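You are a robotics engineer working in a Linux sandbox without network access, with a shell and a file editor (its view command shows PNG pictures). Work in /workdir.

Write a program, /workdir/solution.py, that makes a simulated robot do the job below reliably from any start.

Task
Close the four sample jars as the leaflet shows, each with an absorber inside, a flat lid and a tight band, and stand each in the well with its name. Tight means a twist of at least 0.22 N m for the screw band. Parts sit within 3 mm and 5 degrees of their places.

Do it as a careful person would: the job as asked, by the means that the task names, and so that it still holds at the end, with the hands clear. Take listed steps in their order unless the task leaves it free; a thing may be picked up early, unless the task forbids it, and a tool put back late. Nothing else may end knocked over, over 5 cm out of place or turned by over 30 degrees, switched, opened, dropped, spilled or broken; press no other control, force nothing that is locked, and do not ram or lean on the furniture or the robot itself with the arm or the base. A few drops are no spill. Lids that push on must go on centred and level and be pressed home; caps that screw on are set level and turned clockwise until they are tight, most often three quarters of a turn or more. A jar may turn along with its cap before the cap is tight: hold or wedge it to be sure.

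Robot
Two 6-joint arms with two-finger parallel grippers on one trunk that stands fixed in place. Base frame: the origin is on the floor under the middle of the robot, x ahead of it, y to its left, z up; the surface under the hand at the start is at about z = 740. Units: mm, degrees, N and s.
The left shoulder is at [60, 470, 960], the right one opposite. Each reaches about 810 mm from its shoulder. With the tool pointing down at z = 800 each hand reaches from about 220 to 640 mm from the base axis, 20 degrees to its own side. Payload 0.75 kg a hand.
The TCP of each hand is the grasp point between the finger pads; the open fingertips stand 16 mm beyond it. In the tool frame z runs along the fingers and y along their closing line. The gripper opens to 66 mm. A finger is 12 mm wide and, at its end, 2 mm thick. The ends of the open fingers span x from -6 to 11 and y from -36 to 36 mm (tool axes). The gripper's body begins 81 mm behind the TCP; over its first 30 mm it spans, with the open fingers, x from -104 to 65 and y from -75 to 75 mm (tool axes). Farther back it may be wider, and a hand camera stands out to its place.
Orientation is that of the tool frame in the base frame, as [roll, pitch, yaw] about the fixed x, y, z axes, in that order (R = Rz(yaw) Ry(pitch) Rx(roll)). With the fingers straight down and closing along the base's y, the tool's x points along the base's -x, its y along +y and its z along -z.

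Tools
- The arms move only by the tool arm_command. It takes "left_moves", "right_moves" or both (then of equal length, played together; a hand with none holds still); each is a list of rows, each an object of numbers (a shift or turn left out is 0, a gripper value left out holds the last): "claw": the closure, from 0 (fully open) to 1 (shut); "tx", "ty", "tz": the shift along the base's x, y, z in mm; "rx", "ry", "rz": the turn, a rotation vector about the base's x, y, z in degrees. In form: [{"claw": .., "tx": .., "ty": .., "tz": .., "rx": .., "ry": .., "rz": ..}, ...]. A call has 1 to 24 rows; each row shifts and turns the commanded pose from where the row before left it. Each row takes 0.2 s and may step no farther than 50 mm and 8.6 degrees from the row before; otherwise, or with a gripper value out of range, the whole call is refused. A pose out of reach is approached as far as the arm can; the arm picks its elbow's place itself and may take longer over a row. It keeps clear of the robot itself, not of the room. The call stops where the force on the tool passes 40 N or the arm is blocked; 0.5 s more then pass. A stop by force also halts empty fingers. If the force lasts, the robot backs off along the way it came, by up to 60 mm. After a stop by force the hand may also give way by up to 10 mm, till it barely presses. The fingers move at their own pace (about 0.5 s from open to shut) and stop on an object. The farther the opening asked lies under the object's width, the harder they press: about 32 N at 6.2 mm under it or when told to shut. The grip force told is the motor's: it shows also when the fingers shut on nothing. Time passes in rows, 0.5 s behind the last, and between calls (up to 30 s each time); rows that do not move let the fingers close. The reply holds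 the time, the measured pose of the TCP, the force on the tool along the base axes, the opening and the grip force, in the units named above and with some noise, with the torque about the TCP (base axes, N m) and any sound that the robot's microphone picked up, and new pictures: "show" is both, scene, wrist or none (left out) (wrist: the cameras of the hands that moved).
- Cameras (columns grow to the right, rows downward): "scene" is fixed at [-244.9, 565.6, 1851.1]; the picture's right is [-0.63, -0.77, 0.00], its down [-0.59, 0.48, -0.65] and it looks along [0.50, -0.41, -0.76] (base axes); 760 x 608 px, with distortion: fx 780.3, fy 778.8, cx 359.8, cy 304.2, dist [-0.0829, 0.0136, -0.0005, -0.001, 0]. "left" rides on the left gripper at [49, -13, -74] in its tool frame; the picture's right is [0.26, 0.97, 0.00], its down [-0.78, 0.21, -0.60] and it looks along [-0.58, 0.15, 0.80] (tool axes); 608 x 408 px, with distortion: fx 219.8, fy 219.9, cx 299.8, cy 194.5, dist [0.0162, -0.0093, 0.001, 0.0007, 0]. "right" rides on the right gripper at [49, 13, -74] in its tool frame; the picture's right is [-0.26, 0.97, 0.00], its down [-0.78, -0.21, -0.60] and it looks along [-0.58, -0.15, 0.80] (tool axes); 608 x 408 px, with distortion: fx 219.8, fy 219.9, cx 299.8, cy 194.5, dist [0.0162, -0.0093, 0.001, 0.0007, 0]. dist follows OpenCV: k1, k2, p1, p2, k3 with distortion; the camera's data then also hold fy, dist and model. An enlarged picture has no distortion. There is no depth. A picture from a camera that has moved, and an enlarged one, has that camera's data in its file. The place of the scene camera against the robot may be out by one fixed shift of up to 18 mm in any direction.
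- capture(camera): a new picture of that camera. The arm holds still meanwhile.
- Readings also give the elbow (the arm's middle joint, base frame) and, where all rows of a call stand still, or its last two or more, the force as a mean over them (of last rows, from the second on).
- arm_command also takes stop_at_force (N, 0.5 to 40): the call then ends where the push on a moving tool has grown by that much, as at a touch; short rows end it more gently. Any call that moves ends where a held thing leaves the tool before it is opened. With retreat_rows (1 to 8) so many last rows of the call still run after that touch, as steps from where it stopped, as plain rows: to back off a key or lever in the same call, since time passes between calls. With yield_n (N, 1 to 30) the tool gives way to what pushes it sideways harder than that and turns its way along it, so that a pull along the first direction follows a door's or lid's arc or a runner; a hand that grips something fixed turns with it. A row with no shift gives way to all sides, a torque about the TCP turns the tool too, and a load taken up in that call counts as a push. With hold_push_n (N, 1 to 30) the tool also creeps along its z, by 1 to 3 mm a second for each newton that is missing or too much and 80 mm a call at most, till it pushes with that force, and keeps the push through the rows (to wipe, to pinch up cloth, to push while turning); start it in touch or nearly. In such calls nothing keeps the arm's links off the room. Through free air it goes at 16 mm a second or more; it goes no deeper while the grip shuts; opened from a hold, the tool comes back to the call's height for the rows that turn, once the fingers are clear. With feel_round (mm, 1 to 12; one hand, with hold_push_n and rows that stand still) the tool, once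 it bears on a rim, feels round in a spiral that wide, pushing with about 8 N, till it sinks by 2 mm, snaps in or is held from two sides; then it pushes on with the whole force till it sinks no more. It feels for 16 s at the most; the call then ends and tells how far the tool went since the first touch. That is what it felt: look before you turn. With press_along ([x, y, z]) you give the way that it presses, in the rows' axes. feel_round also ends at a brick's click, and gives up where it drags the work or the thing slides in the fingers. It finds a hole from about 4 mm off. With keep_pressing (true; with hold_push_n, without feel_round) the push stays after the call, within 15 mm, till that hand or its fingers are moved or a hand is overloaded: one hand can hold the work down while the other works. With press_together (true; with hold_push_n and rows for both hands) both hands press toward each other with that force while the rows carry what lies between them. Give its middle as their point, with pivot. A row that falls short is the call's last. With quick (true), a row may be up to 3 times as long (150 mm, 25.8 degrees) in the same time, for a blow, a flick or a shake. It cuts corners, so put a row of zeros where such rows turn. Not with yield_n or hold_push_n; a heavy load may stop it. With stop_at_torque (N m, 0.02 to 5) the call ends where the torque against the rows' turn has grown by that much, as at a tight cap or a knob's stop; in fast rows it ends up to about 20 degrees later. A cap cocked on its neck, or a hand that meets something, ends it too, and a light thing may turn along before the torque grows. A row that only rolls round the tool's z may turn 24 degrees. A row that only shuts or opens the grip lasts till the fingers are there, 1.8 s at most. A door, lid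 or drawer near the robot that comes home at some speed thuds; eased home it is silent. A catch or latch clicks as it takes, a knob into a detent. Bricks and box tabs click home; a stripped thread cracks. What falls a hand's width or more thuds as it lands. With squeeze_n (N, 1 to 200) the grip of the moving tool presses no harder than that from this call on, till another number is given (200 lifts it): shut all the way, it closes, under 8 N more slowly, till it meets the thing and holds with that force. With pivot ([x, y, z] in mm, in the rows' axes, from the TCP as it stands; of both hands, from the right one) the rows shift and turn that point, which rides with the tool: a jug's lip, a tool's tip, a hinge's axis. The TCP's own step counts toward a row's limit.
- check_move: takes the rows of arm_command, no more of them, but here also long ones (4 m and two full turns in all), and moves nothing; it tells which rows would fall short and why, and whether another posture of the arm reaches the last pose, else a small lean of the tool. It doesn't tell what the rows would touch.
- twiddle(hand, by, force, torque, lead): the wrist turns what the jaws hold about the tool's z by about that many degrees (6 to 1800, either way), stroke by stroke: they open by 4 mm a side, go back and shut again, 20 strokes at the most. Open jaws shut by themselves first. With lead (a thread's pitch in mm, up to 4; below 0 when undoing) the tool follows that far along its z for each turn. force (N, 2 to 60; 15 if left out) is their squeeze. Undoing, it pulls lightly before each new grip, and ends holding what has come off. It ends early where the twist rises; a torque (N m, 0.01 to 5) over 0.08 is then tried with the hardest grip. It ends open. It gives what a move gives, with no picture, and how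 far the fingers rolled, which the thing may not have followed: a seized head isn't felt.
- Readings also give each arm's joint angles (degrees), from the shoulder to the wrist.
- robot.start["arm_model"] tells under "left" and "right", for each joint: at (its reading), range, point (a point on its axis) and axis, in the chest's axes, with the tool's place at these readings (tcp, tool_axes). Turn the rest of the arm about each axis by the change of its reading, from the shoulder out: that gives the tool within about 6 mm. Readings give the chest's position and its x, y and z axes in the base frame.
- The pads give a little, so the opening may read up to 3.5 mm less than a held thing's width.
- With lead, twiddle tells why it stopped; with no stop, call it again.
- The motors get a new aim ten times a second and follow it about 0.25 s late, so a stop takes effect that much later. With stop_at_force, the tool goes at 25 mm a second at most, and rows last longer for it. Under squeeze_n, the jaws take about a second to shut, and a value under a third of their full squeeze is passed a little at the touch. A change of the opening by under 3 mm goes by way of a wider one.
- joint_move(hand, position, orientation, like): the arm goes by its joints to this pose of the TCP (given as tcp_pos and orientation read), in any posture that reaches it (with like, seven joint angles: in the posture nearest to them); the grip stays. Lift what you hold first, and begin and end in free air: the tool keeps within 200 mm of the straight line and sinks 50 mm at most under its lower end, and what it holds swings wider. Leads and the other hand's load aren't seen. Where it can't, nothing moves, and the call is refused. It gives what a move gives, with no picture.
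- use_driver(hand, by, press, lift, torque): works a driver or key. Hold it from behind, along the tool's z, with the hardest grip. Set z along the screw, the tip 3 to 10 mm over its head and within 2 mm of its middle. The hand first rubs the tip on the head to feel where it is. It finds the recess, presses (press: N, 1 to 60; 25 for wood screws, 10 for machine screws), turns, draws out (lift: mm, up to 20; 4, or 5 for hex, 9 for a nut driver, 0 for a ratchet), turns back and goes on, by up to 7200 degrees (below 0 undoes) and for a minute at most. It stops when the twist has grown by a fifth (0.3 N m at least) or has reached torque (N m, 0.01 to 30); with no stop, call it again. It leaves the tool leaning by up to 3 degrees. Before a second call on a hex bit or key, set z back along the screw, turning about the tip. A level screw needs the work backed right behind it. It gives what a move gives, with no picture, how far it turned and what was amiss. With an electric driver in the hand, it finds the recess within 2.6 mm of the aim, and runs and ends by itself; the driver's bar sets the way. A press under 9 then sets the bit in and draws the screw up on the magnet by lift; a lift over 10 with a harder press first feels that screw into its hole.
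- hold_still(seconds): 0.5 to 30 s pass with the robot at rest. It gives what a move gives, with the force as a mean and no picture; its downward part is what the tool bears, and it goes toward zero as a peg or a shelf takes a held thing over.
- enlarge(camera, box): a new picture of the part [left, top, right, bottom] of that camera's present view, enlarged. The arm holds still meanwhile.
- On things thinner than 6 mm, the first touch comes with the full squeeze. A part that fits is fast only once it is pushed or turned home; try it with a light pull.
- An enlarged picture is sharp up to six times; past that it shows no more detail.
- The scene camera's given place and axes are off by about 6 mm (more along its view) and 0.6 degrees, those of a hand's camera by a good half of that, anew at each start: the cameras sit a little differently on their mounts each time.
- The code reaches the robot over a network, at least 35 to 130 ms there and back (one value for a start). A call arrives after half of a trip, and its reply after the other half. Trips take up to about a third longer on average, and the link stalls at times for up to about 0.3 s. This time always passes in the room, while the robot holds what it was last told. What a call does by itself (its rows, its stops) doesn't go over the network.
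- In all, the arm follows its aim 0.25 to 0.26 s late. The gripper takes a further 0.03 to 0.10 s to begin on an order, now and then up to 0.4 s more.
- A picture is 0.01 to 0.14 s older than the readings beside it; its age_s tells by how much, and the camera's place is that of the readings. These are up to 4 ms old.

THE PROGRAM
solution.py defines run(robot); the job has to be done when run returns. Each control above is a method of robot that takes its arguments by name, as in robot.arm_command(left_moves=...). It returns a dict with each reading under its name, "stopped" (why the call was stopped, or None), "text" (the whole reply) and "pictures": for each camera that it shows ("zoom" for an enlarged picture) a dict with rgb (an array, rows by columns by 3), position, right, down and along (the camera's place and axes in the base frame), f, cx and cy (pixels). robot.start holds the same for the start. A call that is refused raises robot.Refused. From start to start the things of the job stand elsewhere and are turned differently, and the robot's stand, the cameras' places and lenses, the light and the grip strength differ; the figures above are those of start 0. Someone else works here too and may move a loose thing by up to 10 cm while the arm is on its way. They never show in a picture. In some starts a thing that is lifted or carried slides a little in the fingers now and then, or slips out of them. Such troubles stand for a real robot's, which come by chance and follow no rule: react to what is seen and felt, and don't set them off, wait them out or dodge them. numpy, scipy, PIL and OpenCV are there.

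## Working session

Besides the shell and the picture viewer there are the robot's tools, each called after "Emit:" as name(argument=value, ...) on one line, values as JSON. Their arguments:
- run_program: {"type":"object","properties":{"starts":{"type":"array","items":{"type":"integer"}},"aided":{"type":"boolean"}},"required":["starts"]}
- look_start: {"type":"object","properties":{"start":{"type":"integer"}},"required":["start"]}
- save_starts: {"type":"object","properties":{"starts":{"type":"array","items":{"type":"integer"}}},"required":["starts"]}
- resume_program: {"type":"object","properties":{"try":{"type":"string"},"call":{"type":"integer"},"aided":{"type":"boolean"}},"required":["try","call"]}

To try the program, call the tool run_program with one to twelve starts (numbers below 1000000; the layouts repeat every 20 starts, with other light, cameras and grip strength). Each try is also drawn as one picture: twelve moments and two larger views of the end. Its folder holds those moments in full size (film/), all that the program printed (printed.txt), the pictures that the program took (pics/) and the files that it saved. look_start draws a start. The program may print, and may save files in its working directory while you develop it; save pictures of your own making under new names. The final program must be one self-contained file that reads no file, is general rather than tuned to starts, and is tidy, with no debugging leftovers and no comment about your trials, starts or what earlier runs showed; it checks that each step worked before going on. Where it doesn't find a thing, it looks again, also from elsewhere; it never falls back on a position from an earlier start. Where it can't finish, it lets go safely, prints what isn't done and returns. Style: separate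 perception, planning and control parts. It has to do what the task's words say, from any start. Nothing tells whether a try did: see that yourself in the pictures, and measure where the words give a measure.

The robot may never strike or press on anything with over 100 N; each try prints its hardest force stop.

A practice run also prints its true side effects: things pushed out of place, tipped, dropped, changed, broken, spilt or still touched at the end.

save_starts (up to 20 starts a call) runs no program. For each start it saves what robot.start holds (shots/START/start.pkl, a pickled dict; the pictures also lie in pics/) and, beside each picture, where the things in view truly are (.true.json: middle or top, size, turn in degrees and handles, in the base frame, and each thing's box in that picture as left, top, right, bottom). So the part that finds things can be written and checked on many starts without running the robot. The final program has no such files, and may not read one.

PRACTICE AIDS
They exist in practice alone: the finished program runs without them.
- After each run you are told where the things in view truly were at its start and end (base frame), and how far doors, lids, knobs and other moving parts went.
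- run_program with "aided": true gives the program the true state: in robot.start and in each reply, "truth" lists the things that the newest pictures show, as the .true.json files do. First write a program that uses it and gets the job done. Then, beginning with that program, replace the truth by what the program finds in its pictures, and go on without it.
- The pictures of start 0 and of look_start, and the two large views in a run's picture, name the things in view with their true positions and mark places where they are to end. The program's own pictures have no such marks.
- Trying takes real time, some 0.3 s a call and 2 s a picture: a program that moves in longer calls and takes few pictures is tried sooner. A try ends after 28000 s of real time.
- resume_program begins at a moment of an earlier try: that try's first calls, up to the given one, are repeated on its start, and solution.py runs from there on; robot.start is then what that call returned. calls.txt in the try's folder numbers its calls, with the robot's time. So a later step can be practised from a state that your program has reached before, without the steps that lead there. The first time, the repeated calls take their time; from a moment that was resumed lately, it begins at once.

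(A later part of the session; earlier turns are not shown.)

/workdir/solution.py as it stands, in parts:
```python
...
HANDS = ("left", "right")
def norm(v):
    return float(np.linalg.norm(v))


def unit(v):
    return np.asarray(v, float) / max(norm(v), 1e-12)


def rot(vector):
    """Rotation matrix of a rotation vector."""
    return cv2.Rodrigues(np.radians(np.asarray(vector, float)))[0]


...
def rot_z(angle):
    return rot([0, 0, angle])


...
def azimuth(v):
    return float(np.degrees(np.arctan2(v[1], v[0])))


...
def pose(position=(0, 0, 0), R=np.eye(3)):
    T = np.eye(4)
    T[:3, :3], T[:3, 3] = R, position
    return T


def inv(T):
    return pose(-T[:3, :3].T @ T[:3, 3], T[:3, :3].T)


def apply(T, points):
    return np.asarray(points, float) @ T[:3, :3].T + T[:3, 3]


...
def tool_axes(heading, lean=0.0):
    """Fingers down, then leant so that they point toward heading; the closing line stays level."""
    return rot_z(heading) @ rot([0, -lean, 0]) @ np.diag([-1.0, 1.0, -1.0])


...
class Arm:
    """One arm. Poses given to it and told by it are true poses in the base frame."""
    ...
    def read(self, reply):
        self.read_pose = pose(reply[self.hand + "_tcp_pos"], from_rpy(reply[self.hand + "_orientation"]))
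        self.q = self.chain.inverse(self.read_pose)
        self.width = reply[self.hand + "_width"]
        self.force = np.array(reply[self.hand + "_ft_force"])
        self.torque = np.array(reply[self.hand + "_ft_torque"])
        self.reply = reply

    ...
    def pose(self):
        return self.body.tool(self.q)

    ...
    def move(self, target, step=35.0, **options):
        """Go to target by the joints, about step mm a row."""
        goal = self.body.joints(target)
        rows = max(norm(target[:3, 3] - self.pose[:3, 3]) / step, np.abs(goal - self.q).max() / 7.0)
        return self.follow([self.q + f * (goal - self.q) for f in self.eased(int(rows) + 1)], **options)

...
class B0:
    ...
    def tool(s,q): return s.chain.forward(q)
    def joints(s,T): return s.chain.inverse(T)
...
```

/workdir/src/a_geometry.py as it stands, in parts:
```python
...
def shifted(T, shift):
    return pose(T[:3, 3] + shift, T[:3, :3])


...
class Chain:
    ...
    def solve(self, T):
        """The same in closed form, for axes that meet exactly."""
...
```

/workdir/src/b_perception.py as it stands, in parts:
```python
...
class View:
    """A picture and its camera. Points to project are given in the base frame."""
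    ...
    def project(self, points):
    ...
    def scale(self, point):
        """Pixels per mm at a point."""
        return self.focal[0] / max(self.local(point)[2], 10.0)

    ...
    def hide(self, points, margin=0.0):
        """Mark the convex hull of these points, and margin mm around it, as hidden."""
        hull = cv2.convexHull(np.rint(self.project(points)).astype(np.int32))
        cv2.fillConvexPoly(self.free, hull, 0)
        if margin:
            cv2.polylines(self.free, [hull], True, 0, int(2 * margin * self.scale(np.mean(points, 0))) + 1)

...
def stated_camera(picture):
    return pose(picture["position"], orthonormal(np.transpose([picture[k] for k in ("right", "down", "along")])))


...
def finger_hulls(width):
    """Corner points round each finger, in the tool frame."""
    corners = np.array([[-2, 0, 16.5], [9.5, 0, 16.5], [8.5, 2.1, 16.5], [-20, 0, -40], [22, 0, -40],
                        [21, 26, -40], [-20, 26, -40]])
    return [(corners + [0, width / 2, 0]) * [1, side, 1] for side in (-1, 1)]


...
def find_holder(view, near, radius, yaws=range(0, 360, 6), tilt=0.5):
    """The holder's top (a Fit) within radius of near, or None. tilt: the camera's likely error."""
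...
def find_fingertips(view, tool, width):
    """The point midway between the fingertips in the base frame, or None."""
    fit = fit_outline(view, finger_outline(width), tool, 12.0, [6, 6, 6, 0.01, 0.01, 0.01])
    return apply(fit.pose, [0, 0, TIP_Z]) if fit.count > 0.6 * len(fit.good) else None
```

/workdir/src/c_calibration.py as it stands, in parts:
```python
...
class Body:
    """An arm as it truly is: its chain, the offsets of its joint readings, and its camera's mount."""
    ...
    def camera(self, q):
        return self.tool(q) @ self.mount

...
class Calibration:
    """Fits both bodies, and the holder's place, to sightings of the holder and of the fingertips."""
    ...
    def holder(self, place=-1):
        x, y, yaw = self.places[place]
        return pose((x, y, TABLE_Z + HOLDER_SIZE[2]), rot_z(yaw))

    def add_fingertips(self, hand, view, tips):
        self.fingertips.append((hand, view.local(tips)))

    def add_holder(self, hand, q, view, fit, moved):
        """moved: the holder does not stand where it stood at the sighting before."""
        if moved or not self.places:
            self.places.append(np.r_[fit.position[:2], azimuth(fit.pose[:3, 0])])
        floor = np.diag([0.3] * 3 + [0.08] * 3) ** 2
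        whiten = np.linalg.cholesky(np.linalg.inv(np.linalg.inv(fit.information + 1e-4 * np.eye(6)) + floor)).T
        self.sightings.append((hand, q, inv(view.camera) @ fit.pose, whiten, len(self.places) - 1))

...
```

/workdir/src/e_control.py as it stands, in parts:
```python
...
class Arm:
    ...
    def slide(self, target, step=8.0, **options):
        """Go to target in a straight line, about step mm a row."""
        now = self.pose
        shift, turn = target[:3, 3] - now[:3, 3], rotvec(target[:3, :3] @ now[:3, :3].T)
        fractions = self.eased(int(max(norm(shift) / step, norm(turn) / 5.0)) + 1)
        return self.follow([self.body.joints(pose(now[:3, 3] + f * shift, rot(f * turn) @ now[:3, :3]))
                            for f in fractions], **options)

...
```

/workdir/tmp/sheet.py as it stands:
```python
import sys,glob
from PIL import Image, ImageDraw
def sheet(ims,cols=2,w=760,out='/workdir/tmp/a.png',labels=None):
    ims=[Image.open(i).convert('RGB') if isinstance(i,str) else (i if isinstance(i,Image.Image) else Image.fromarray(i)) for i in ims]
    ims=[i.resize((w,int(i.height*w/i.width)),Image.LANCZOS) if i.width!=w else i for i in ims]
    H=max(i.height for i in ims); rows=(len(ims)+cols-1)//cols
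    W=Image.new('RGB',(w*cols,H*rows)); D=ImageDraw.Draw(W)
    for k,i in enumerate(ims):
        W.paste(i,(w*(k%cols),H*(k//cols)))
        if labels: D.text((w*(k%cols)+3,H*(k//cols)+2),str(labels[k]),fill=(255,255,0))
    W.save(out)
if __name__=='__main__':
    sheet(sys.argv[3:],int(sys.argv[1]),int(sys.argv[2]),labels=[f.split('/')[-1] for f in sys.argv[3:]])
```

View /workdir/tmp/b.png

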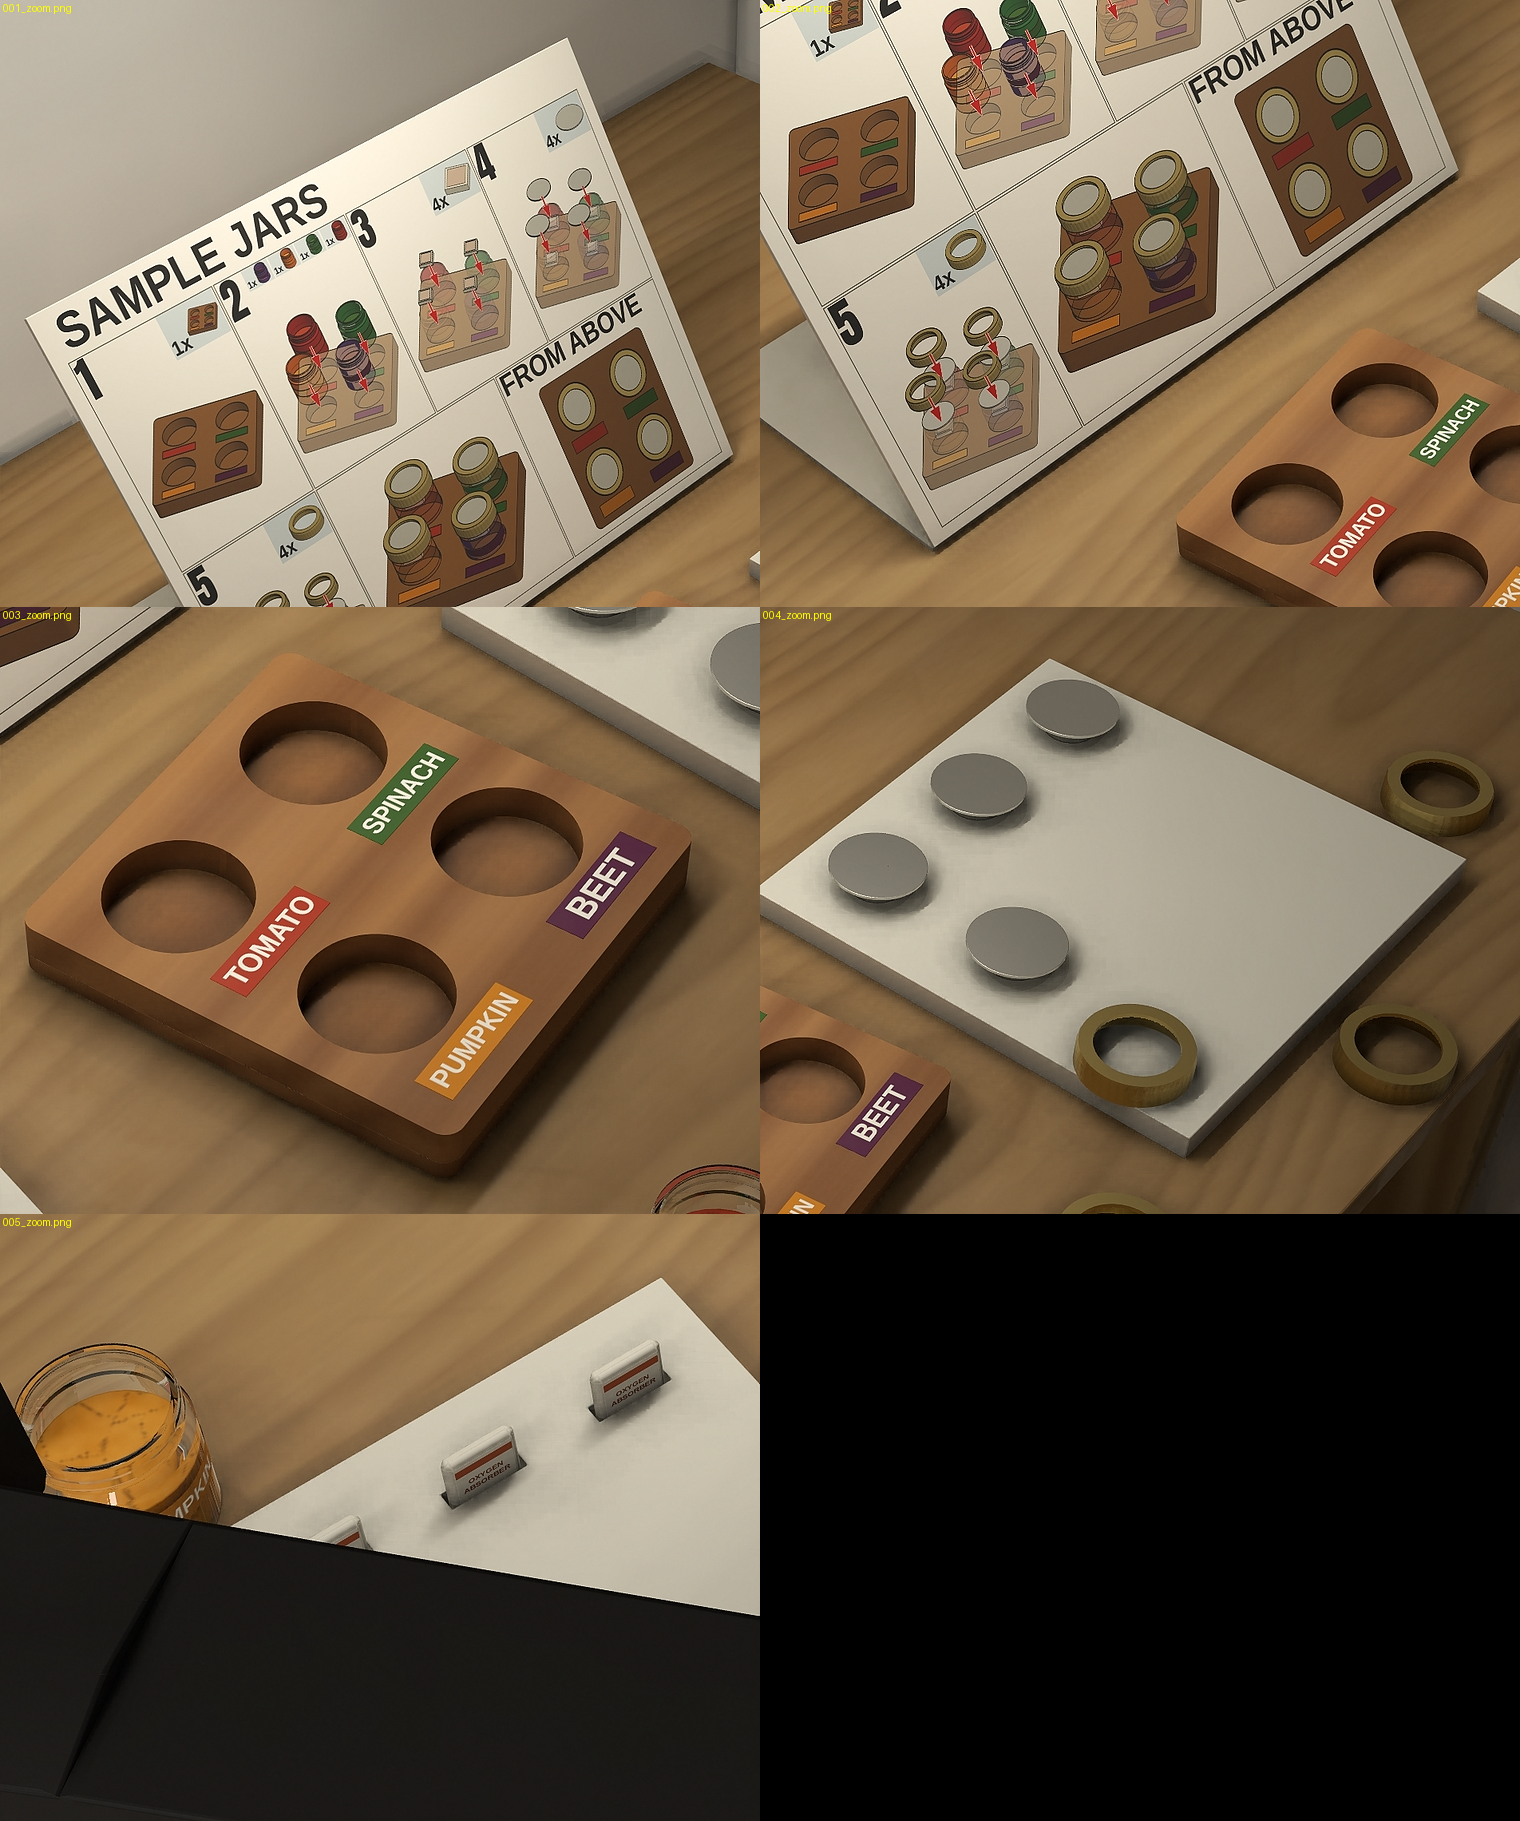

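View /workdir/tmp/a.png

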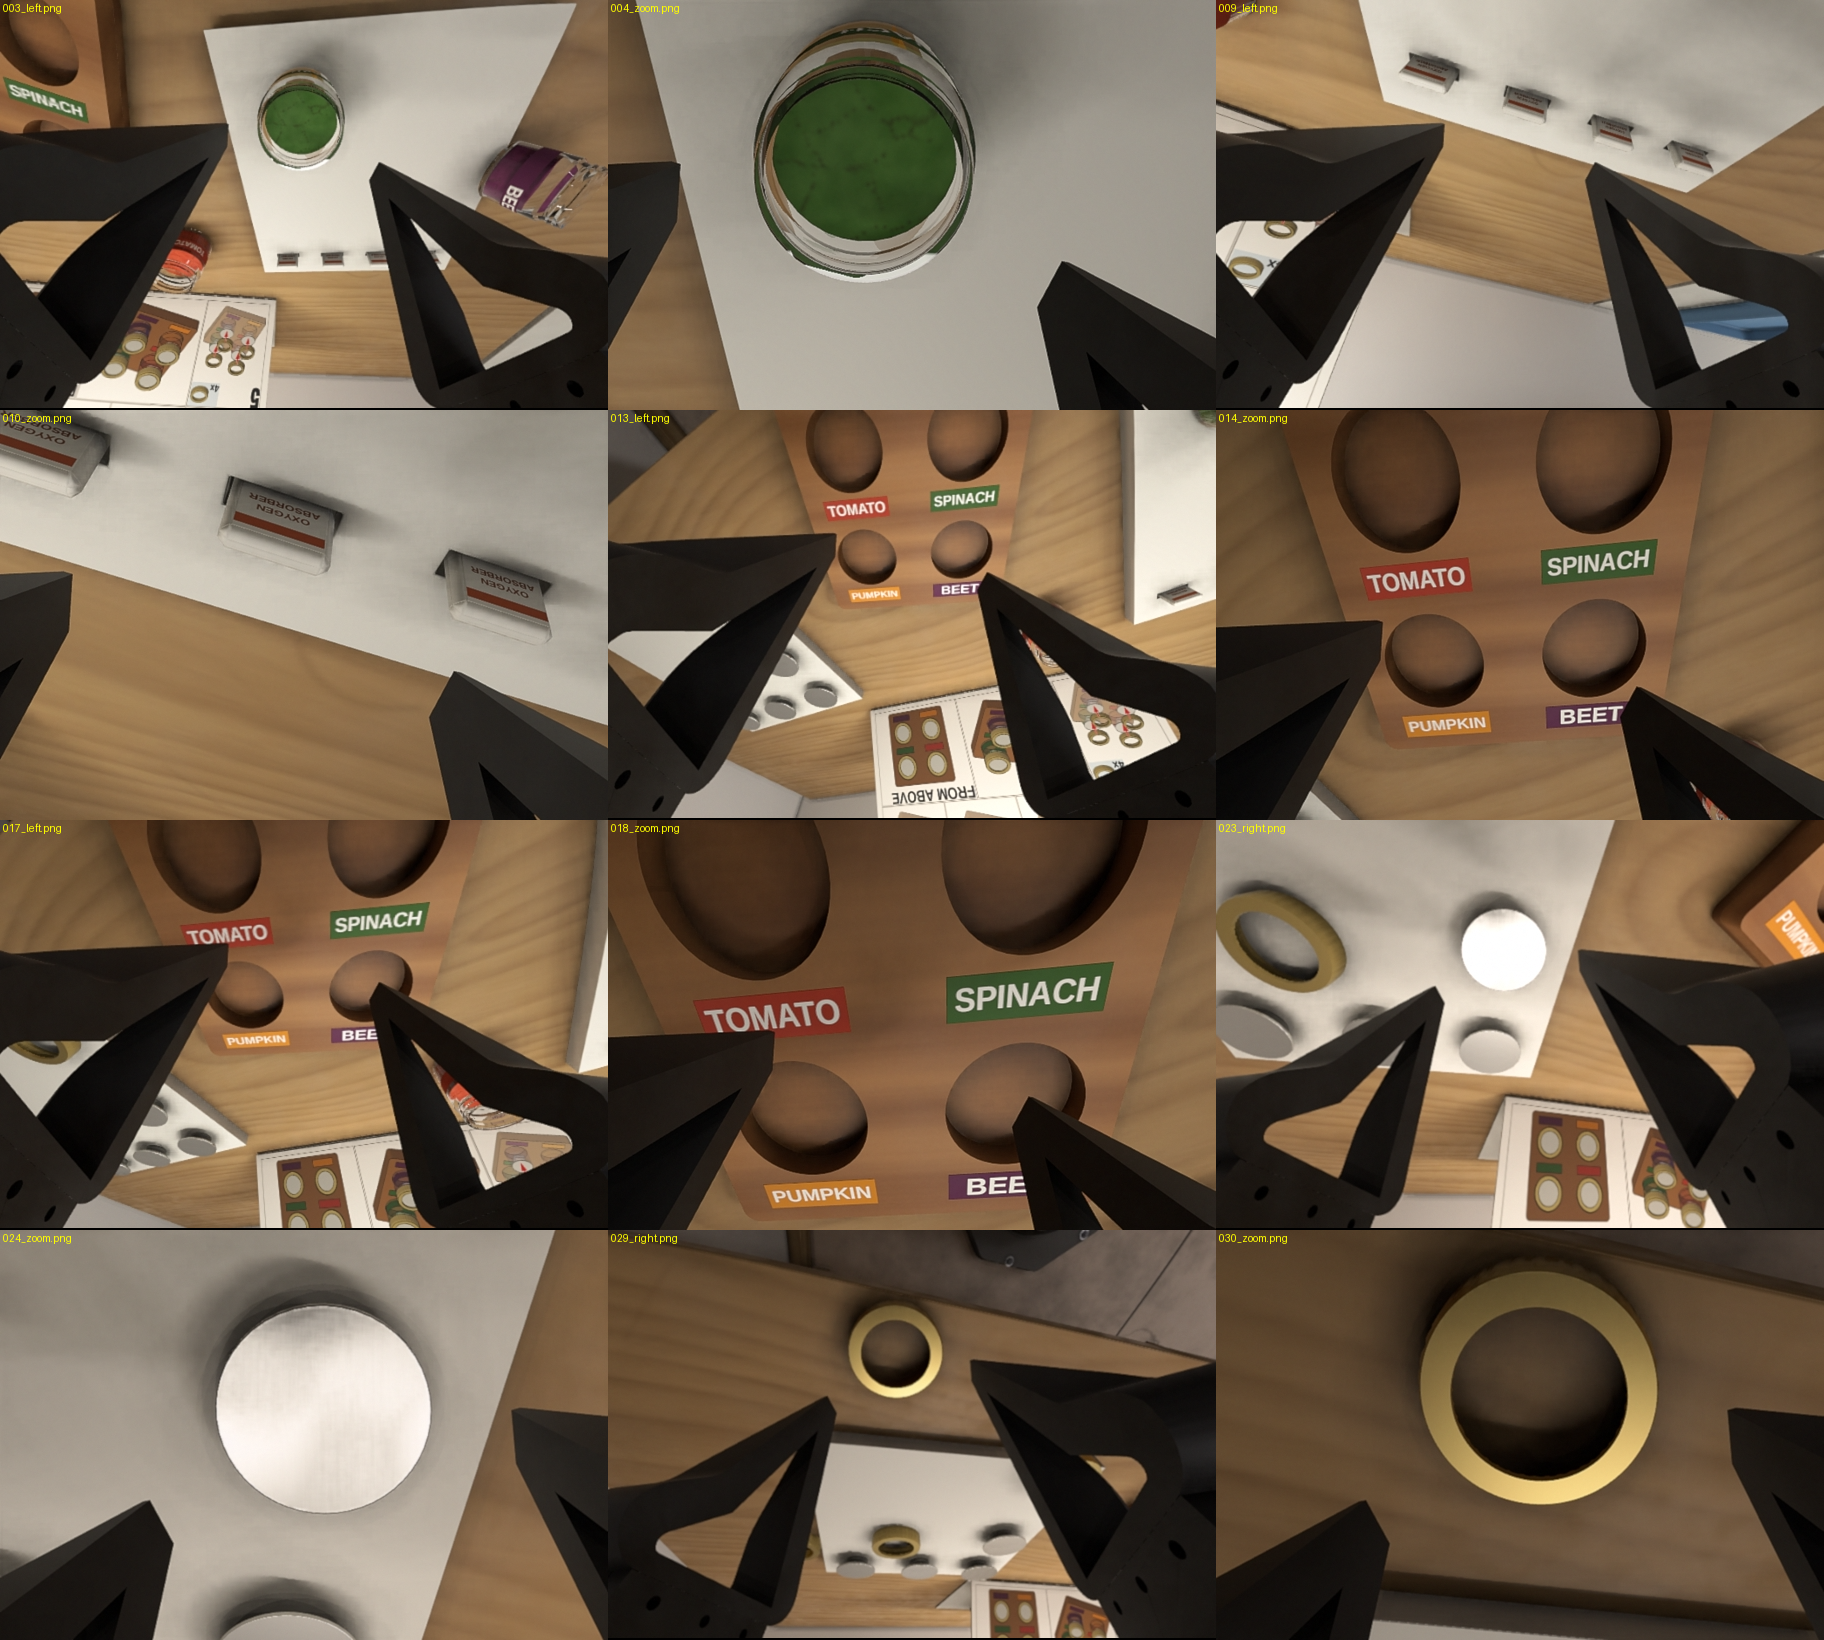

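```bash
cd /workdir && cat > src/d_planning.py <<'E'


# ======================================================================== planning

GAZE = (300.0, 100.0)  # the middle of what a hand's camera sees clear of the fingers
BODY_CORNERS = np.array([[x, y, z] for x in (-104, 65) for y in (-75, 75) for z in (-81, -130)], float)


def strain(body, T):
    """How awkward the arm's posture is at T; infinite where it should not go."""
    q = body.joints(T)
    room = np.minimum(q - body.chain.limits[:, 0], body.chain.limits[:, 1] - q)
    if q[2] < 30 or q[4] < 14 or room.min() < 6 or abs(q[3]) > 100 or norm(body.tool(q)[:3, 3] - T[:3, 3]) > 1:
        return np.inf
    return (max(0, 55 - q[2]) / 15) ** 2 + (max(0, 40 - q[4]) / 20) ** 2 + (q[3] / 90) ** 2 + (q[5] / 150) ** 2


def bearing(body, point):
    return azimuth(point - body.chain.shoulder)


def gazing(body, target, R, distance, pixel=GAZE):
    """The tool pose with axes R whose camera sees target at that pixel and distance."""
    ray = unit(np.r_[(pixel - body.lens.centre) / body.lens.focal, 1])
    return pose(target - R @ apply(body.mount, ray * distance), R)


def lowest(T):
    return min(apply(T, BODY_CORNERS)[:, 2].min(), apply(T, [0, 0, TIP_Z])[2] - 15)


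def calibration_views(body, holder, count):
    """Views of the holder with the joints set as differently as may be."""
    found = []
    for distance in (230, 300):
        for turn in (-70, -35, 0, 35, 70):
            for lean in (-10, 10, 30, 50):
                for side in (-25, 0, 25):
                    heading = bearing(body, holder)
                    R = rot_z(heading) @ rot([side, 0, 0]) @ tool_axes(0, lean) @ rot_z(turn)
                    T = gazing(body, holder, R, distance)
                    if lowest(T) > SAFE_Z and apply(T, BODY_CORNERS)[:, 0].max() < 640 and strain(body, T) < 2.5:
                        found.append((body.joints(T) * [2, 1, 1, 0.7, 1, 0.5], T))
    chosen = [min(found, key=lambda f: strain(body, f[1]))]
    while len(chosen) < count:
        chosen.append(max(found, key=lambda f: min(norm(f[0] - c[0]) for c in chosen)))
    route = [chosen.pop(0)]
    while chosen:
        route.append(chosen.pop(int(np.argmin([norm(c[0] - route[-1][0]) for c in chosen]))))
    return [T for _, T in route]


SAFE_Z = 860.0
E
cat > exp/common.py <<'E'


import pickle, time
np.set_printoptions(precision=2,suppress=True,linewidth=200)
PICS=[]
def things(r):
    t=r['truth']; return t if isinstance(t,list) else t['things']
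def named(r,n): return [t for t in things(r) if n in t['name']]
class X:
    def __init__(s,robot):
        s.robot=robot; s.bodies={h:Body(robot.start,h) for h in HANDS}; s.arms={h:Arm(robot,h,s.bodies[h]) for h in HANDS}
        s.cal=Calibration(s.bodies); s.out=open('o.txt','w',buffering=1)
    def log(s,*a): print(*a,file=s.out)
    def rep(s,a,tag): s.log(tag,'t',a.reply['t'],'p',a.pose[:3,3],'F',a.force,'M',a.torque,'w',a.width,'gf',a.reply[a.hand+'_gripper_force'],a.reply.get('stopped') or '',a.reply.get('sound',''))
    def look(s,a,box=None,tag=''):
        r=s.robot.enlarge(camera=a.hand,box=[int(b) for b in box]) if box is not None else s.robot.capture(camera=a.hand)
        p=list(r['pictures'].values())[0]; s.last=r
        v=View(p,a.body.camera(a.q)@inv(a.read_pose@a.body.stated_mount)@stated_camera(p))
        for hull in finger_hulls(a.width): v.hide(apply(a.pose,hull),1.0)
        PICS.append(dict(tag=tag,hand=a.hand,pic=p,camera=v.camera,tool=a.pose,width=a.width,q=a.q,truth=r.get('truth')))
        return v
    def scene(s,p,half=90):
        v=View(s.robot.start['pictures']['scene']); c=v.project(np.array(p,float)); h=half*v.scale(p)
        return s.robot.enlarge(camera='scene',box=[int(c[0]-h*1.25),int(c[1]-h),int(c[0]+h*1.25),int(c[1]+h)])
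    def park(s,a):
        sg=1 if a.hand=='left' else -1
        a.move(pose([330,470*sg,1000],tool_axes(0)))
    def calibrate(s,near,hands=HANDS,n=6):
        for h in HANDS:
            a=s.arms[h]; v=s.look(a,[150,60,450,260],'tips'); t=find_fingertips(View(PICS[-1]['pic'],v.camera),a.pose,a.width); s.log(h,'tips',t is not None and apply(inv(a.pose),t))
            s.cal.add_fingertips(h,v,t); s.park(a)
        s.cal.solve()
        yaws=range(0,360,6); tilt=4; rad=90
        for h in hands:
            a=s.arms[h]; tilt=4; rad=80
            for T in calibration_views(a.body,np.r_[near[:2],766],n):
                a.move(T); v=s.look(a,tag='cal'); t0=time.time(); f=find_holder(v,near,rad,yaws,tilt)
                if f is None: s.log(h,'none',a.q); continue
                s.cal.add_holder(h,a.q,v,f,False); m=s.cal.solve(); near=s.cal.holder()[:3,3]; y=s.cal.places[-1][2]; yaws=[y-8,y,y+8]; rad=40; tilt=2
                s.log(h,a.q.round(),f.position,f.count,round(f.support,2),m.round(1),s.cal.places[-1],round(time.time()-t0,1),a.reply['stopped'] or '')
            s.park(a)
        for h in HANDS: s.log(h,s.bodies[h].errors)
        return s.cal.holder()
    def save(s): pickle.dump(PICS,open('pics.pkl','wb'))
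E
cat > exp/e5.py <<'E'
def run(robot):
    x=X(robot); H=named(robot.start,'holder')[0]
    T=x.calibrate(np.array(H['centre'])+[15,-15,0])
    print(T[:3,3],azimuth(T[:3,0]),H['centre'],H['yaw'])
    x.save()
E
cat > mk.sh <<'E'
#!/bin/bash
cd /workdir; cat src/[a-e]_*.py exp/common.py exp/$1.py > solution.py; python -c "import ast;ast.parse(open('solution.py').read())"
E
chmod +x mk.sh; ./mk.sh e5; python - <<'E'
import pickle,time
exec(open('/workdir/solution.py').read())
st=pickle.load(open('/workdir/shots/3/start.pkl','rb'))
for h in HANDS:
    b=Body(st,h); print(b.chain.limits.tolist()); t=time.time()
    for T in calibration_views(b,np.array([554,82,766.]),6): print(T[:3,3],b.joints(T))
    print(time.time()-t)
E
```

```text
[[-175.0, 175.0], [-104.0, 70.0], [2.0, 178.0], [-175.0, 175.0], [-105.0, 126.0], [-175.0, 175.0]]
[452.83 154.93 945.39] [38.87 13.62 99.8  -0.61 36.63  1.08]
[505.91 198.93 944.18] [20.2  21.12 91.97 40.94 50.12 36.51]
[517.25 226.9  925.33] [  16.31   22.94   92.95   42.99   50.36 -109.31]
[525.2  124.16 978.43] [ 36.54  42.66  40.68   0.24  86.68 -71.64]
[452.16  42.58 955.23] [ 56.37  49.65  35.65 -26.73  92.25  14.31]
[407.86  74.1  928.22] [ 60.21  24.37  90.02 -42.18  51.61 108.1 ]
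0.10699129104614258
[[-175.0, 175.0], [-104.0, 70.0], [2.0, 178.0], [-175.0, 175.0], [-105.0, 126.0], [-175.0, 175.0]]
[467.64  -7.64 945.8 ] [48.68 35.1  64.96 -0.34 49.98  0.62]
[427.8   36.65 938.74] [ 62.85  41.85  57.42 -34.09  59.21 -49.94]
[408.79  63.65 928.48] [ 65.84  46.66  50.5  -34.27  62.59  91.46]
[406.88 -19.31 892.15] [ 61.27  27.77 101.34 -87.38  26.07   6.17]
[543.39 -66.79 925.91] [ 30.73  44.38  55.23  34.95  60.44 -92.91]
[469.34 -76.57 890.53] [ 34.96  27.84 101.59  87.88  26.12 -41.9 ]
0.08563685417175293
```

Emit:
run_program(starts=[1,3], aided=true)

```text
start 1: the program ran to its end; ended at 78 s after 35 calls; force stops 0; side effects: none; picture: runs/008_start1/film.png
truly, at the start (base frame, mm): jar holder middle [411.0, 80.0, 753.0], turned 70.0 degrees; tomato jar middle [601.0, 176.0, 769.0], turned 54.0 degrees; small absorber sachet middle [592.0, 474.0, 760.0], turned -86.0 degrees; flat lid middle [514.0, -170.0, 766.0], turned -88.0 degrees; spinach jar middle [422.0, 321.0, 784.0], turned -116.0 degrees; small absorber sachet middle [596.0, 418.0, 760.0], turned -86.0 degrees; flat lid middle [603.0, -166.0, 766.0], turned -88.0 degrees; small absorber sachet middle [600.0, 362.0, 760.0], turned -86.0 degrees; flat lid middle [606.0, -255.0, 766.0], turned -88.0 degrees; beet jar middle [474.0, 520.0, 778.0], turned 27.0 degrees; small absorber sachet middle [604.0, 306.0, 760.0], turned -86.0 degrees; flat lid middle [610.0, -344.0, 766.0], turned -88.0 degrees; screw band middle [536.0, -300.0, 762.0], turned 95.0 degrees; screw band middle [595.0, -425.0, 747.0], turned 131.0 degrees; screw band middle [389.0, -173.0, 762.0], turned -165.0 degrees; screw band middle [309.0, -337.0, 747.0], turned 83.0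 degrees
truly, at the end (base frame, mm): jar holder middle [411.0, 80.0, 753.0], turned 70.0 degrees; tomato jar middle [601.0, 176.0, 769.0], turned 54.0 degrees; small absorber sachet middle [592.0, 474.0, 760.0], turned -86.0 degrees; flat lid middle [514.0, -170.0, 766.0], turned -88.0 degrees; spinach jar middle [422.0, 321.0, 784.0], turned -116.0 degrees; small absorber sachet middle [596.0, 418.0, 760.0], turned -86.0 degrees; flat lid middle [603.0, -166.0, 766.0], turned -88.0 degrees; pumpkin jar middle [315.0, 340.0, 769.0], turned -98.0 degrees; small absorber sachet middle [600.0, 362.0, 760.0], turned -86.0 degrees; flat lid middle [606.0, -255.0, 766.0], turned -88.0 degrees; beet jar middle [474.0, 520.0, 778.0], turned 27.0 degrees; small absorber sachet middle [604.0, 306.0, 760.0], turned -86.0 degrees; flat lid middle [610.0, -344.0, 766.0], turned -88.0 degrees; screw band middle [536.0, -300.0, 762.0], turned 95.0 degrees; screw band middle [595.0, -425.0, 747.0], turned 131.0 degrees; screw band middle [389.0, -173.0, 762.0], turned -165.0 degrees
[416.19  82.   766.  ] 70.15776684667406 [411.0, 80.0, 753.0] 70.0

start 3: the program ran to its end; ended at 79 s after 34 calls; force stops 0; side effects: none; picture: runs/008_start3/film.png
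truly, at the start (base frame, mm): jar holder middle [554.0, 82.0, 753.0], turned -13.0 degrees; tomato jar middle [341.0, 83.0, 769.0], turned 166.0 degrees; small absorber sachet middle [620.0, 426.0, 760.0], turned -88.0 degrees; flat lid middle [492.0, -163.0, 766.0], turned -99.0 degrees; spinach jar middle [371.0, 282.0, 778.0], turned -109.0 degrees; small absorber sachet middle [622.0, 370.0, 760.0], turned -88.0 degrees; flat lid middle [580.0, -177.0, 766.0], turned -99.0 degrees; pumpkin jar middle [568.0, 250.0, 784.0], turned -116.0 degrees; small absorber sachet middle [623.0, 314.0, 760.0], turned -88.0 degrees; flat lid middle [566.0, -265.0, 766.0], turned -99.0 degrees; beet jar middle [614.0, 529.0, 769.0], turned 12.0 degrees; small absorber sachet middle [625.0, 258.0, 760.0], turned -88.0 degrees; flat lid middle [552.0, -353.0, 766.0], turned -99.0 degrees; screw band middle [366.0, -44.0, 747.0], turned 100.0 degrees; screw band middle [379.0, -155.0, 762.0], turned -49.0 degrees; screw band middle [321.0, -348.0, 756.0], turned 85.0 degrees
truly, at the end (base frame, mm): jar holder middle [554.0, 82.0, 753.0], turned -13.0 degrees; tomato jar middle [341.0, 83.0, 769.0], turned 166.0 degrees; flat lid middle [492.0, -163.0, 766.0], turned -99.0 degrees; spinach jar middle [371.0, 282.0, 778.0], turned -109.0 degrees; flat lid middle [580.0, -177.0, 766.0], turned -99.0 degrees; pumpkin jar middle [568.0, 250.0, 784.0], turned -116.0 degrees; small absorber sachet middle [623.0, 314.0, 760.0], turned -88.0 degrees; flat lid middle [566.0, -265.0, 766.0], turned -99.0 degrees; beet jar middle [614.0, 529.0, 769.0], turned 12.0 degrees; small absorber sachet middle [625.0, 258.0, 760.0], turned -88.0 degrees; flat lid middle [552.0, -353.0,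 766.0], turned -99.0 degrees; screw band middle [366.0, -44.0, 747.0], turned 100.0 degrees; screw band middle [379.0, -155.0, 762.0], turned -49.0 degrees; screw band middle [321.0, -348.0, 756.0], turned 85.0 degrees; screw band middle [553.0, -439.0, 747.0], turned 10.0 degrees; jar board middle [523.0, 339.0, 747.0], turned -88.0 degrees
[556.4   81.53 766.  ] -12.673789945352395 [554.0, 82.0, 753.0] -13.0
```

```bash
cd /workdir && cat runs/008_start1/o.txt runs/008_start3/o.txt; python - <<'E'
import pickle
P=pickle.load(open('/workdir/runs/008_start3/pics.pkl','rb'))
print(P[2]['truth'] if not isinstance(P[2]['truth'],list) else P[2]['truth'][:3]); print([ (t['name'],t['size']) for t in P[5]['truth']])
E
```

```text
left tips [ 3.76  1.24 13.41]
right tips [ 0.34 -2.76 16.38]
left [48. 28. 79. -0. 63.  0.] [413.59  84.27 764.99] 380 0.89 [0.1] [408.72  72.87  66.1 ] 0.3 
left [ 44.  -0. 118.   3.  34. -78.] [406.68  75.03 765.33] 435 0.88 [0.2 0.4] [408.65  73.78  68.67] 0.2 
left [  21.   11.  111.   45.   50. -123.] [408.36  75.03 766.39] 459 0.89 [0.3 0.3 0.2] [408.53  74.87  69.13] 0.2 
left [ 26.   7. 112.  41.  49.  26.] [409.28  75.31 766.69] 451 0.9 [0.4 0.4 0.3 0.3] [408.66  74.82  69.12] 0.2 
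left [ 70.   6. 115. -47.  47. -30.] [407.94  76.13 764.98] 446 0.9 [0.4 0.4 0.3 0.3 0.3] [408.58  74.87  69.22] 0.1 
left [ 76.  13. 109. -49.  52. 114.] [409.01  74.77 766.04] 443 0.88 [0.4 0.4 0.4 0.3 0.3 0.5] [408.56  74.88  69.26] 0.2 
right [57. 17. 95.  0. 38. -1.] [413.78  73.83 756.94] 436 0.84 [0.4 0.4 0.4 0.3 0.3 0.5 0.2] [416.21  81.8   70.37] 0.5 
right [ 75.  24.  89. -41.  51. -42.] [417.35  82.01 765.93] 442 0.88 [0.4 0.4 0.4 0.3 0.3 0.5 0.2 0.3] [415.97  81.59  70.33] 0.3 
right [ 80.  28.  86. -45.  54. 105.] [414.15  81.47 764.26] 440 0.82 [0.4 0.4 0.4 0.3 0.3 0.5 0.3 0.3 0.3] [415.21  80.84  70.26] 0.3 
right [58. 47. 34. -2. 89. -2.] [416.03  81.29 766.46] 439 0.85 [0.4 0.4 0.4 0.3 0.4 0.6 0.3 0.3 0.5 0.3] [416.28  81.92  70.33] 0.3 
right [41. 25. 89. 37. 50. 37.] [415.57  82.64 765.41] 421 0.86 [0.4 0.4 0.4 0.3 0.4 0.6 0.3 0.3 0.5 0.4 0.6] [416.31  82.01  70.28] 0.4 
right [  36.   28.   86.   41.   54. -108.] [417.3   82.03 766.62] 462 0.87 [0.4 0.4 0.4 0.3 0.4 0.6 0.4 0.3 0.5 0.4 0.6 1. ] [416.19  82.    70.16] 0.4 
left [-1.13 -0.33  0.36  1.81 -0.8   3.35 -3.61 -1.47  2.64 -0.17 -0.06 -0.01]
right [-0.55 -0.19 -0.29  1.81 -0.76  2.2   0.21  2.74 -0.41 -0.17 -0.34  0.  ]
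left tips [-2.1  -0.24 14.96]
right tips [-2.51  0.67 16.71]
left [39. 18. 93. -2. 39.  2.] [553.54  83.82 762.99] 420 0.86 [0.] [555.64  80.29 -12.82] 0.3 
left [ 56.  24.  89. -41.  50. -39.] [555.42  79.24 765.6 ] 429 0.88 [0.2 0.2] [555.37  79.87 -13.29] 0.1 
left [ 60.  29.  83. -42.  55. 105.] [554.41  80.09 767.29] 465 0.92 [0.2 0.2 0.5] [555.36  79.73 -13.2 ] 0.2 
left [21. 26. 86. 37. 52. 42.] [554.78  79.42 765.62] 454 0.9 [0.2 0.3 0.5 0.5] [554.97  79.73 -13.13] 0.2 
left [ 22.  15. 121.  96.  28. -19.] [555.48  79.31 765.44] 444 0.88 [0.2 0.3 0.5 0.4 0.4] [554.76  79.55 -13.02] 0.1 
left [  17.   26.   87.   41.   52. -108.] [553.99  78.75 765.85] 416 0.8 [0.3 0.4 0.5 0.4 0.4 0.3] [554.63  79.32 -12.98] 0.3 
right [48. 36. 64. -0. 50.  0.] [552.25  80.37 764.7 ] 490 0.95 [0.3 0.4 0.5 0.4 0.4 0.3 0.1] [556.75  82.   -12.66] 0.6 
right [ 62.  42.  57. -31.  61. -52.] [556.32  84.02 768.97] 484 0.96 [0.3 0.4 0.6 0.4 0.4 0.2 0.4 0.4] [557.14  82.43 -12.52] 0.3 
right [ 66.  46.  51. -35.  63.  92.] [558.03  82.94 767.07] 489 0.93 [0.3 0.4 0.6 0.4 0.4 0.2 0.5 0.4 0.4] [557.39  82.77 -12.5 ] 0.3 
right [ 61.  28. 102. -85.  26.   5.] [557.7   85.4  766.27] 439 0.86 [0.3 0.4 0.6 0.4 0.4 0.2 0.5 0.6 0.5 0.6] [556.54  81.68 -12.62] 0.4 
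right [ 31.  45.  55.  36.  62. -92.] [556.01  83.08 765.97] 472 0.89 [0.3 0.4 0.6 0.4 0.4 0.2 0.6 0.6 0.6 0.5 0.7] [556.22  81.29 -12.69] 0.3 
right [ 35.  28. 102.  89.  27. -42.] [555.91  81.28 766.04] 437 0.81 [0.3 0.4 0.5 0.4 0.4 0.3 0.6 0.6 0.6 0.5 0.8 0.4] [556.4   81.53 -12.67] 0.3 
left [-0.21 -0.05 -0.12  0.55 -0.47  0.22  2.02  0.37  0.87  0.09  0.07 -0.01]
right [ 0.02 -0.06  0.13 -0.25 -0.78  0.03  2.27 -0.17 -0.65  0.14  0.14  0.  ]
[{'name': 'jar holder', 'centre': [554.0, 82.0, 753.0], 'size': [180.0, 190.0, 26.0], 'yaw': -13.0, 'tilt': 0, 'foot_top_z': [740.0, 766.0]}, {'name': 'tomato jar', 'centre': [341.0, 83.0, 769.0], 'size': [56.0, 56.0, 58.0], 'yaw': 166.0, 'tilt': 0, 'foot_top_z': [740.0, 798.0]}, {'name': 'small absorber sachet', 'centre': [620.0, 426.0, 760.0], 'size': [26.0, 28.0, 6.0], 'yaw': -88.0, 'tilt': 90, 'foot_top_z': [746.0, 774.0]}]
[('jar holder', [180.0, 190.0, 26.0]), ('tomato jar', [56.0, 56.0, 58.0]), ('small absorber sachet', [26.0, 28.0, 6.0]), ('flat lid', [52.0, 52.0, 5.0]), ('spinach jar', [56.0, 56.0, 58.0]), ('small absorber sachet', [26.0, 28.0, 6.0]), ('flat lid', [52.0, 52.0, 5.0]), ('pumpkin jar', [56.0, 56.0, 58.0]), ('small absorber sachet', [26.0, 28.0, 6.0]), ('flat lid', [52.0, 52.0, 5.0]), ('beet jar', [56.0, 56.0, 58.0]), ('small absorber sachet', [26.0, 28.0, 6.0]), ('flat lid', [52.0, 52.0, 5.0]), ('screw band', [59.0, 59.0, 14.0]), ('screw band', [59.0, 59.0, 14.0]), ('screw band', [59.0, 59.0, 14.0])]
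```

```bash
cd /workdir && cat > exp/e6.py <<'E'
def run(robot):
    x=X(robot); H=named(robot.start,'holder')[0]
    T=x.calibrate(np.array(H['centre']))
    def views(h,p,tag,specs):
        a=x.arms[h]; p=np.array(p,float)
        for lean,d,pix,half in specs:
            T=gazing(a.body,p,tool_axes(bearing(a.body,p),lean),d,np.array(pix,float))
            x.log(tag,T[:3,3],strain(a.body,T),lowest(T))
            if not np.isfinite(strain(a.body,T)): continue
            a.move(shifted(T,[0,0,max(0,880-T[2,3])])); a.slide(T); v=View(robot.start['pictures'][h],a.body.camera(a.q)); c=v.project(p); r=half*v.scale(p)
            x.look(a,[max(0,c[0]-1.49*r),max(0,c[1]-r),c[0]+1.49*r,min(407,c[1]+r)],tag)
            a.slide(shifted(T,[0,0,max(0,880-T[2,3])]),step=20)
    views('left',(424,323,790),'jar',[(0,160,GAZE,45),(25,190,(310,130),45),(25,230,(320,300),45),(35,250,(320,330),45)])
    views('left',(602,364,764),'sachet',[(15,160,GAZE,35),(30,200,(320,280),30)])
    x.park(x.arms['left'])
    views('right',(518,-168,766),'lid',[(0,160,GAZE,40),(35,220,(290,320),36)])
    views('right',(393,-171,762),'band',[(0,160,GAZE,40),(25,190,(290,130),40),(35,220,(290,320),36)])
    x.park(x.arms['right'])
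    x.save()
E
./mk.sh e6
```

```text
(no output)
```

Emit:
run_program(starts=[1], aided=true)

```text
start 1: the program ran to its end; ended at 125 s after 61 calls; force stops 0; side effects: none; picture: runs/009_start1/film.png
truly, at the start (base frame, mm): jar holder middle [411.0, 80.0, 753.0], turned 70.0 degrees; tomato jar middle [601.0, 176.0, 769.0], turned 54.0 degrees; small absorber sachet middle [592.0, 474.0, 760.0], turned -86.0 degrees; flat lid middle [514.0, -170.0, 766.0], turned -88.0 degrees; spinach jar middle [422.0, 321.0, 784.0], turned -116.0 degrees; small absorber sachet middle [596.0, 418.0, 760.0], turned -86.0 degrees; flat lid middle [603.0, -166.0, 766.0], turned -88.0 degrees; small absorber sachet middle [600.0, 362.0, 760.0], turned -86.0 degrees; flat lid middle [606.0, -255.0, 766.0], turned -88.0 degrees; beet jar middle [474.0, 520.0, 778.0], turned 27.0 degrees; small absorber sachet middle [604.0, 306.0, 760.0], turned -86.0 degrees; flat lid middle [610.0, -344.0, 766.0], turned -88.0 degrees; screw band middle [536.0, -300.0, 762.0], turned 95.0 degrees; screw band middle [595.0, -425.0, 747.0], turned 131.0 degrees; screw band middle [389.0, -173.0, 762.0], turned -165.0 degrees; screw band middle [309.0, -337.0, 747.0], turned 83.0 degrees
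truly, at the end (base frame, mm): jar holder middle [411.0, 80.0, 753.0], turned 70.0 degrees; tomato jar middle [601.0, 176.0, 769.0], turned 54.0 degrees; small absorber sachet middle [592.0, 474.0, 760.0], turned -86.0 degrees; flat lid middle [514.0, -170.0, 766.0], turned -88.0 degrees; spinach jar middle [422.0, 321.0, 784.0], turned -116.0 degrees; small absorber sachet middle [596.0, 418.0, 760.0], turned -86.0 degrees; flat lid middle [603.0, -166.0, 766.0], turned -88.0 degrees; pumpkin jar middle [315.0, 340.0, 769.0], turned -98.0 degrees; small absorber sachet middle [600.0, 362.0, 760.0], turned -86.0 degrees; flat lid middle [606.0, -255.0, 766.0], turned -88.0 degrees; beet jar middle [474.0, 520.0, 778.0], turned 27.0 degrees; small absorber sachet middle [604.0, 306.0, 760.0], turned -86.0 degrees; flat lid middle [610.0, -344.0, 766.0], turned -88.0 degrees; screw band middle [536.0, -300.0, 762.0], turned 95.0 degrees; screw band middle [595.0, -425.0, 747.0], turned 131.0 degrees; screw band middle [389.0, -173.0, 762.0], turned -165.0 degrees
```

```bash
cd /workdir && d=$(ls -d runs/* | tail -1); tail -12 $d/o.txt; python tmp/sheet.py 3 608 $(ls $d/pics/*zoom.png | tail -n +3)
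```

```text
right [-0.62 -0.19 -0.3   1.81 -0.74  2.14  0.23  2.73 -0.43 -0.16 -0.35 -0.  ]
jar [433.71 322.45 874.28] 0.001046198865020872 843.2785588180908
jar [363.72 333.97 879.58] 0.7259336717168511 850.0828367166092
jar [266.03 324.85 759.74] inf 730.2344116634542
jar [256.86 320.16 706.96] inf 678.8569905517736
sachet [589.93 369.55 847.79] 0.0009879532218178045 817.3362513347947
sachet [479.63 340.22 736.72] inf 707.8624056424426
lid [ 531.69 -167.73  846.97] 0.022851423693088256 815.9740518926394
lid [ 389.31 -201.24  693.32] inf 665.2110947275486
band [ 406.5  -168.7   842.97] 0.0008304200957135804 811.9740518926394
band [ 345.57 -202.91  849.51] 1.0885041038680519 820.0093256059299
band [ 270.65 -222.94  689.32] inf 661.2110947275486
```

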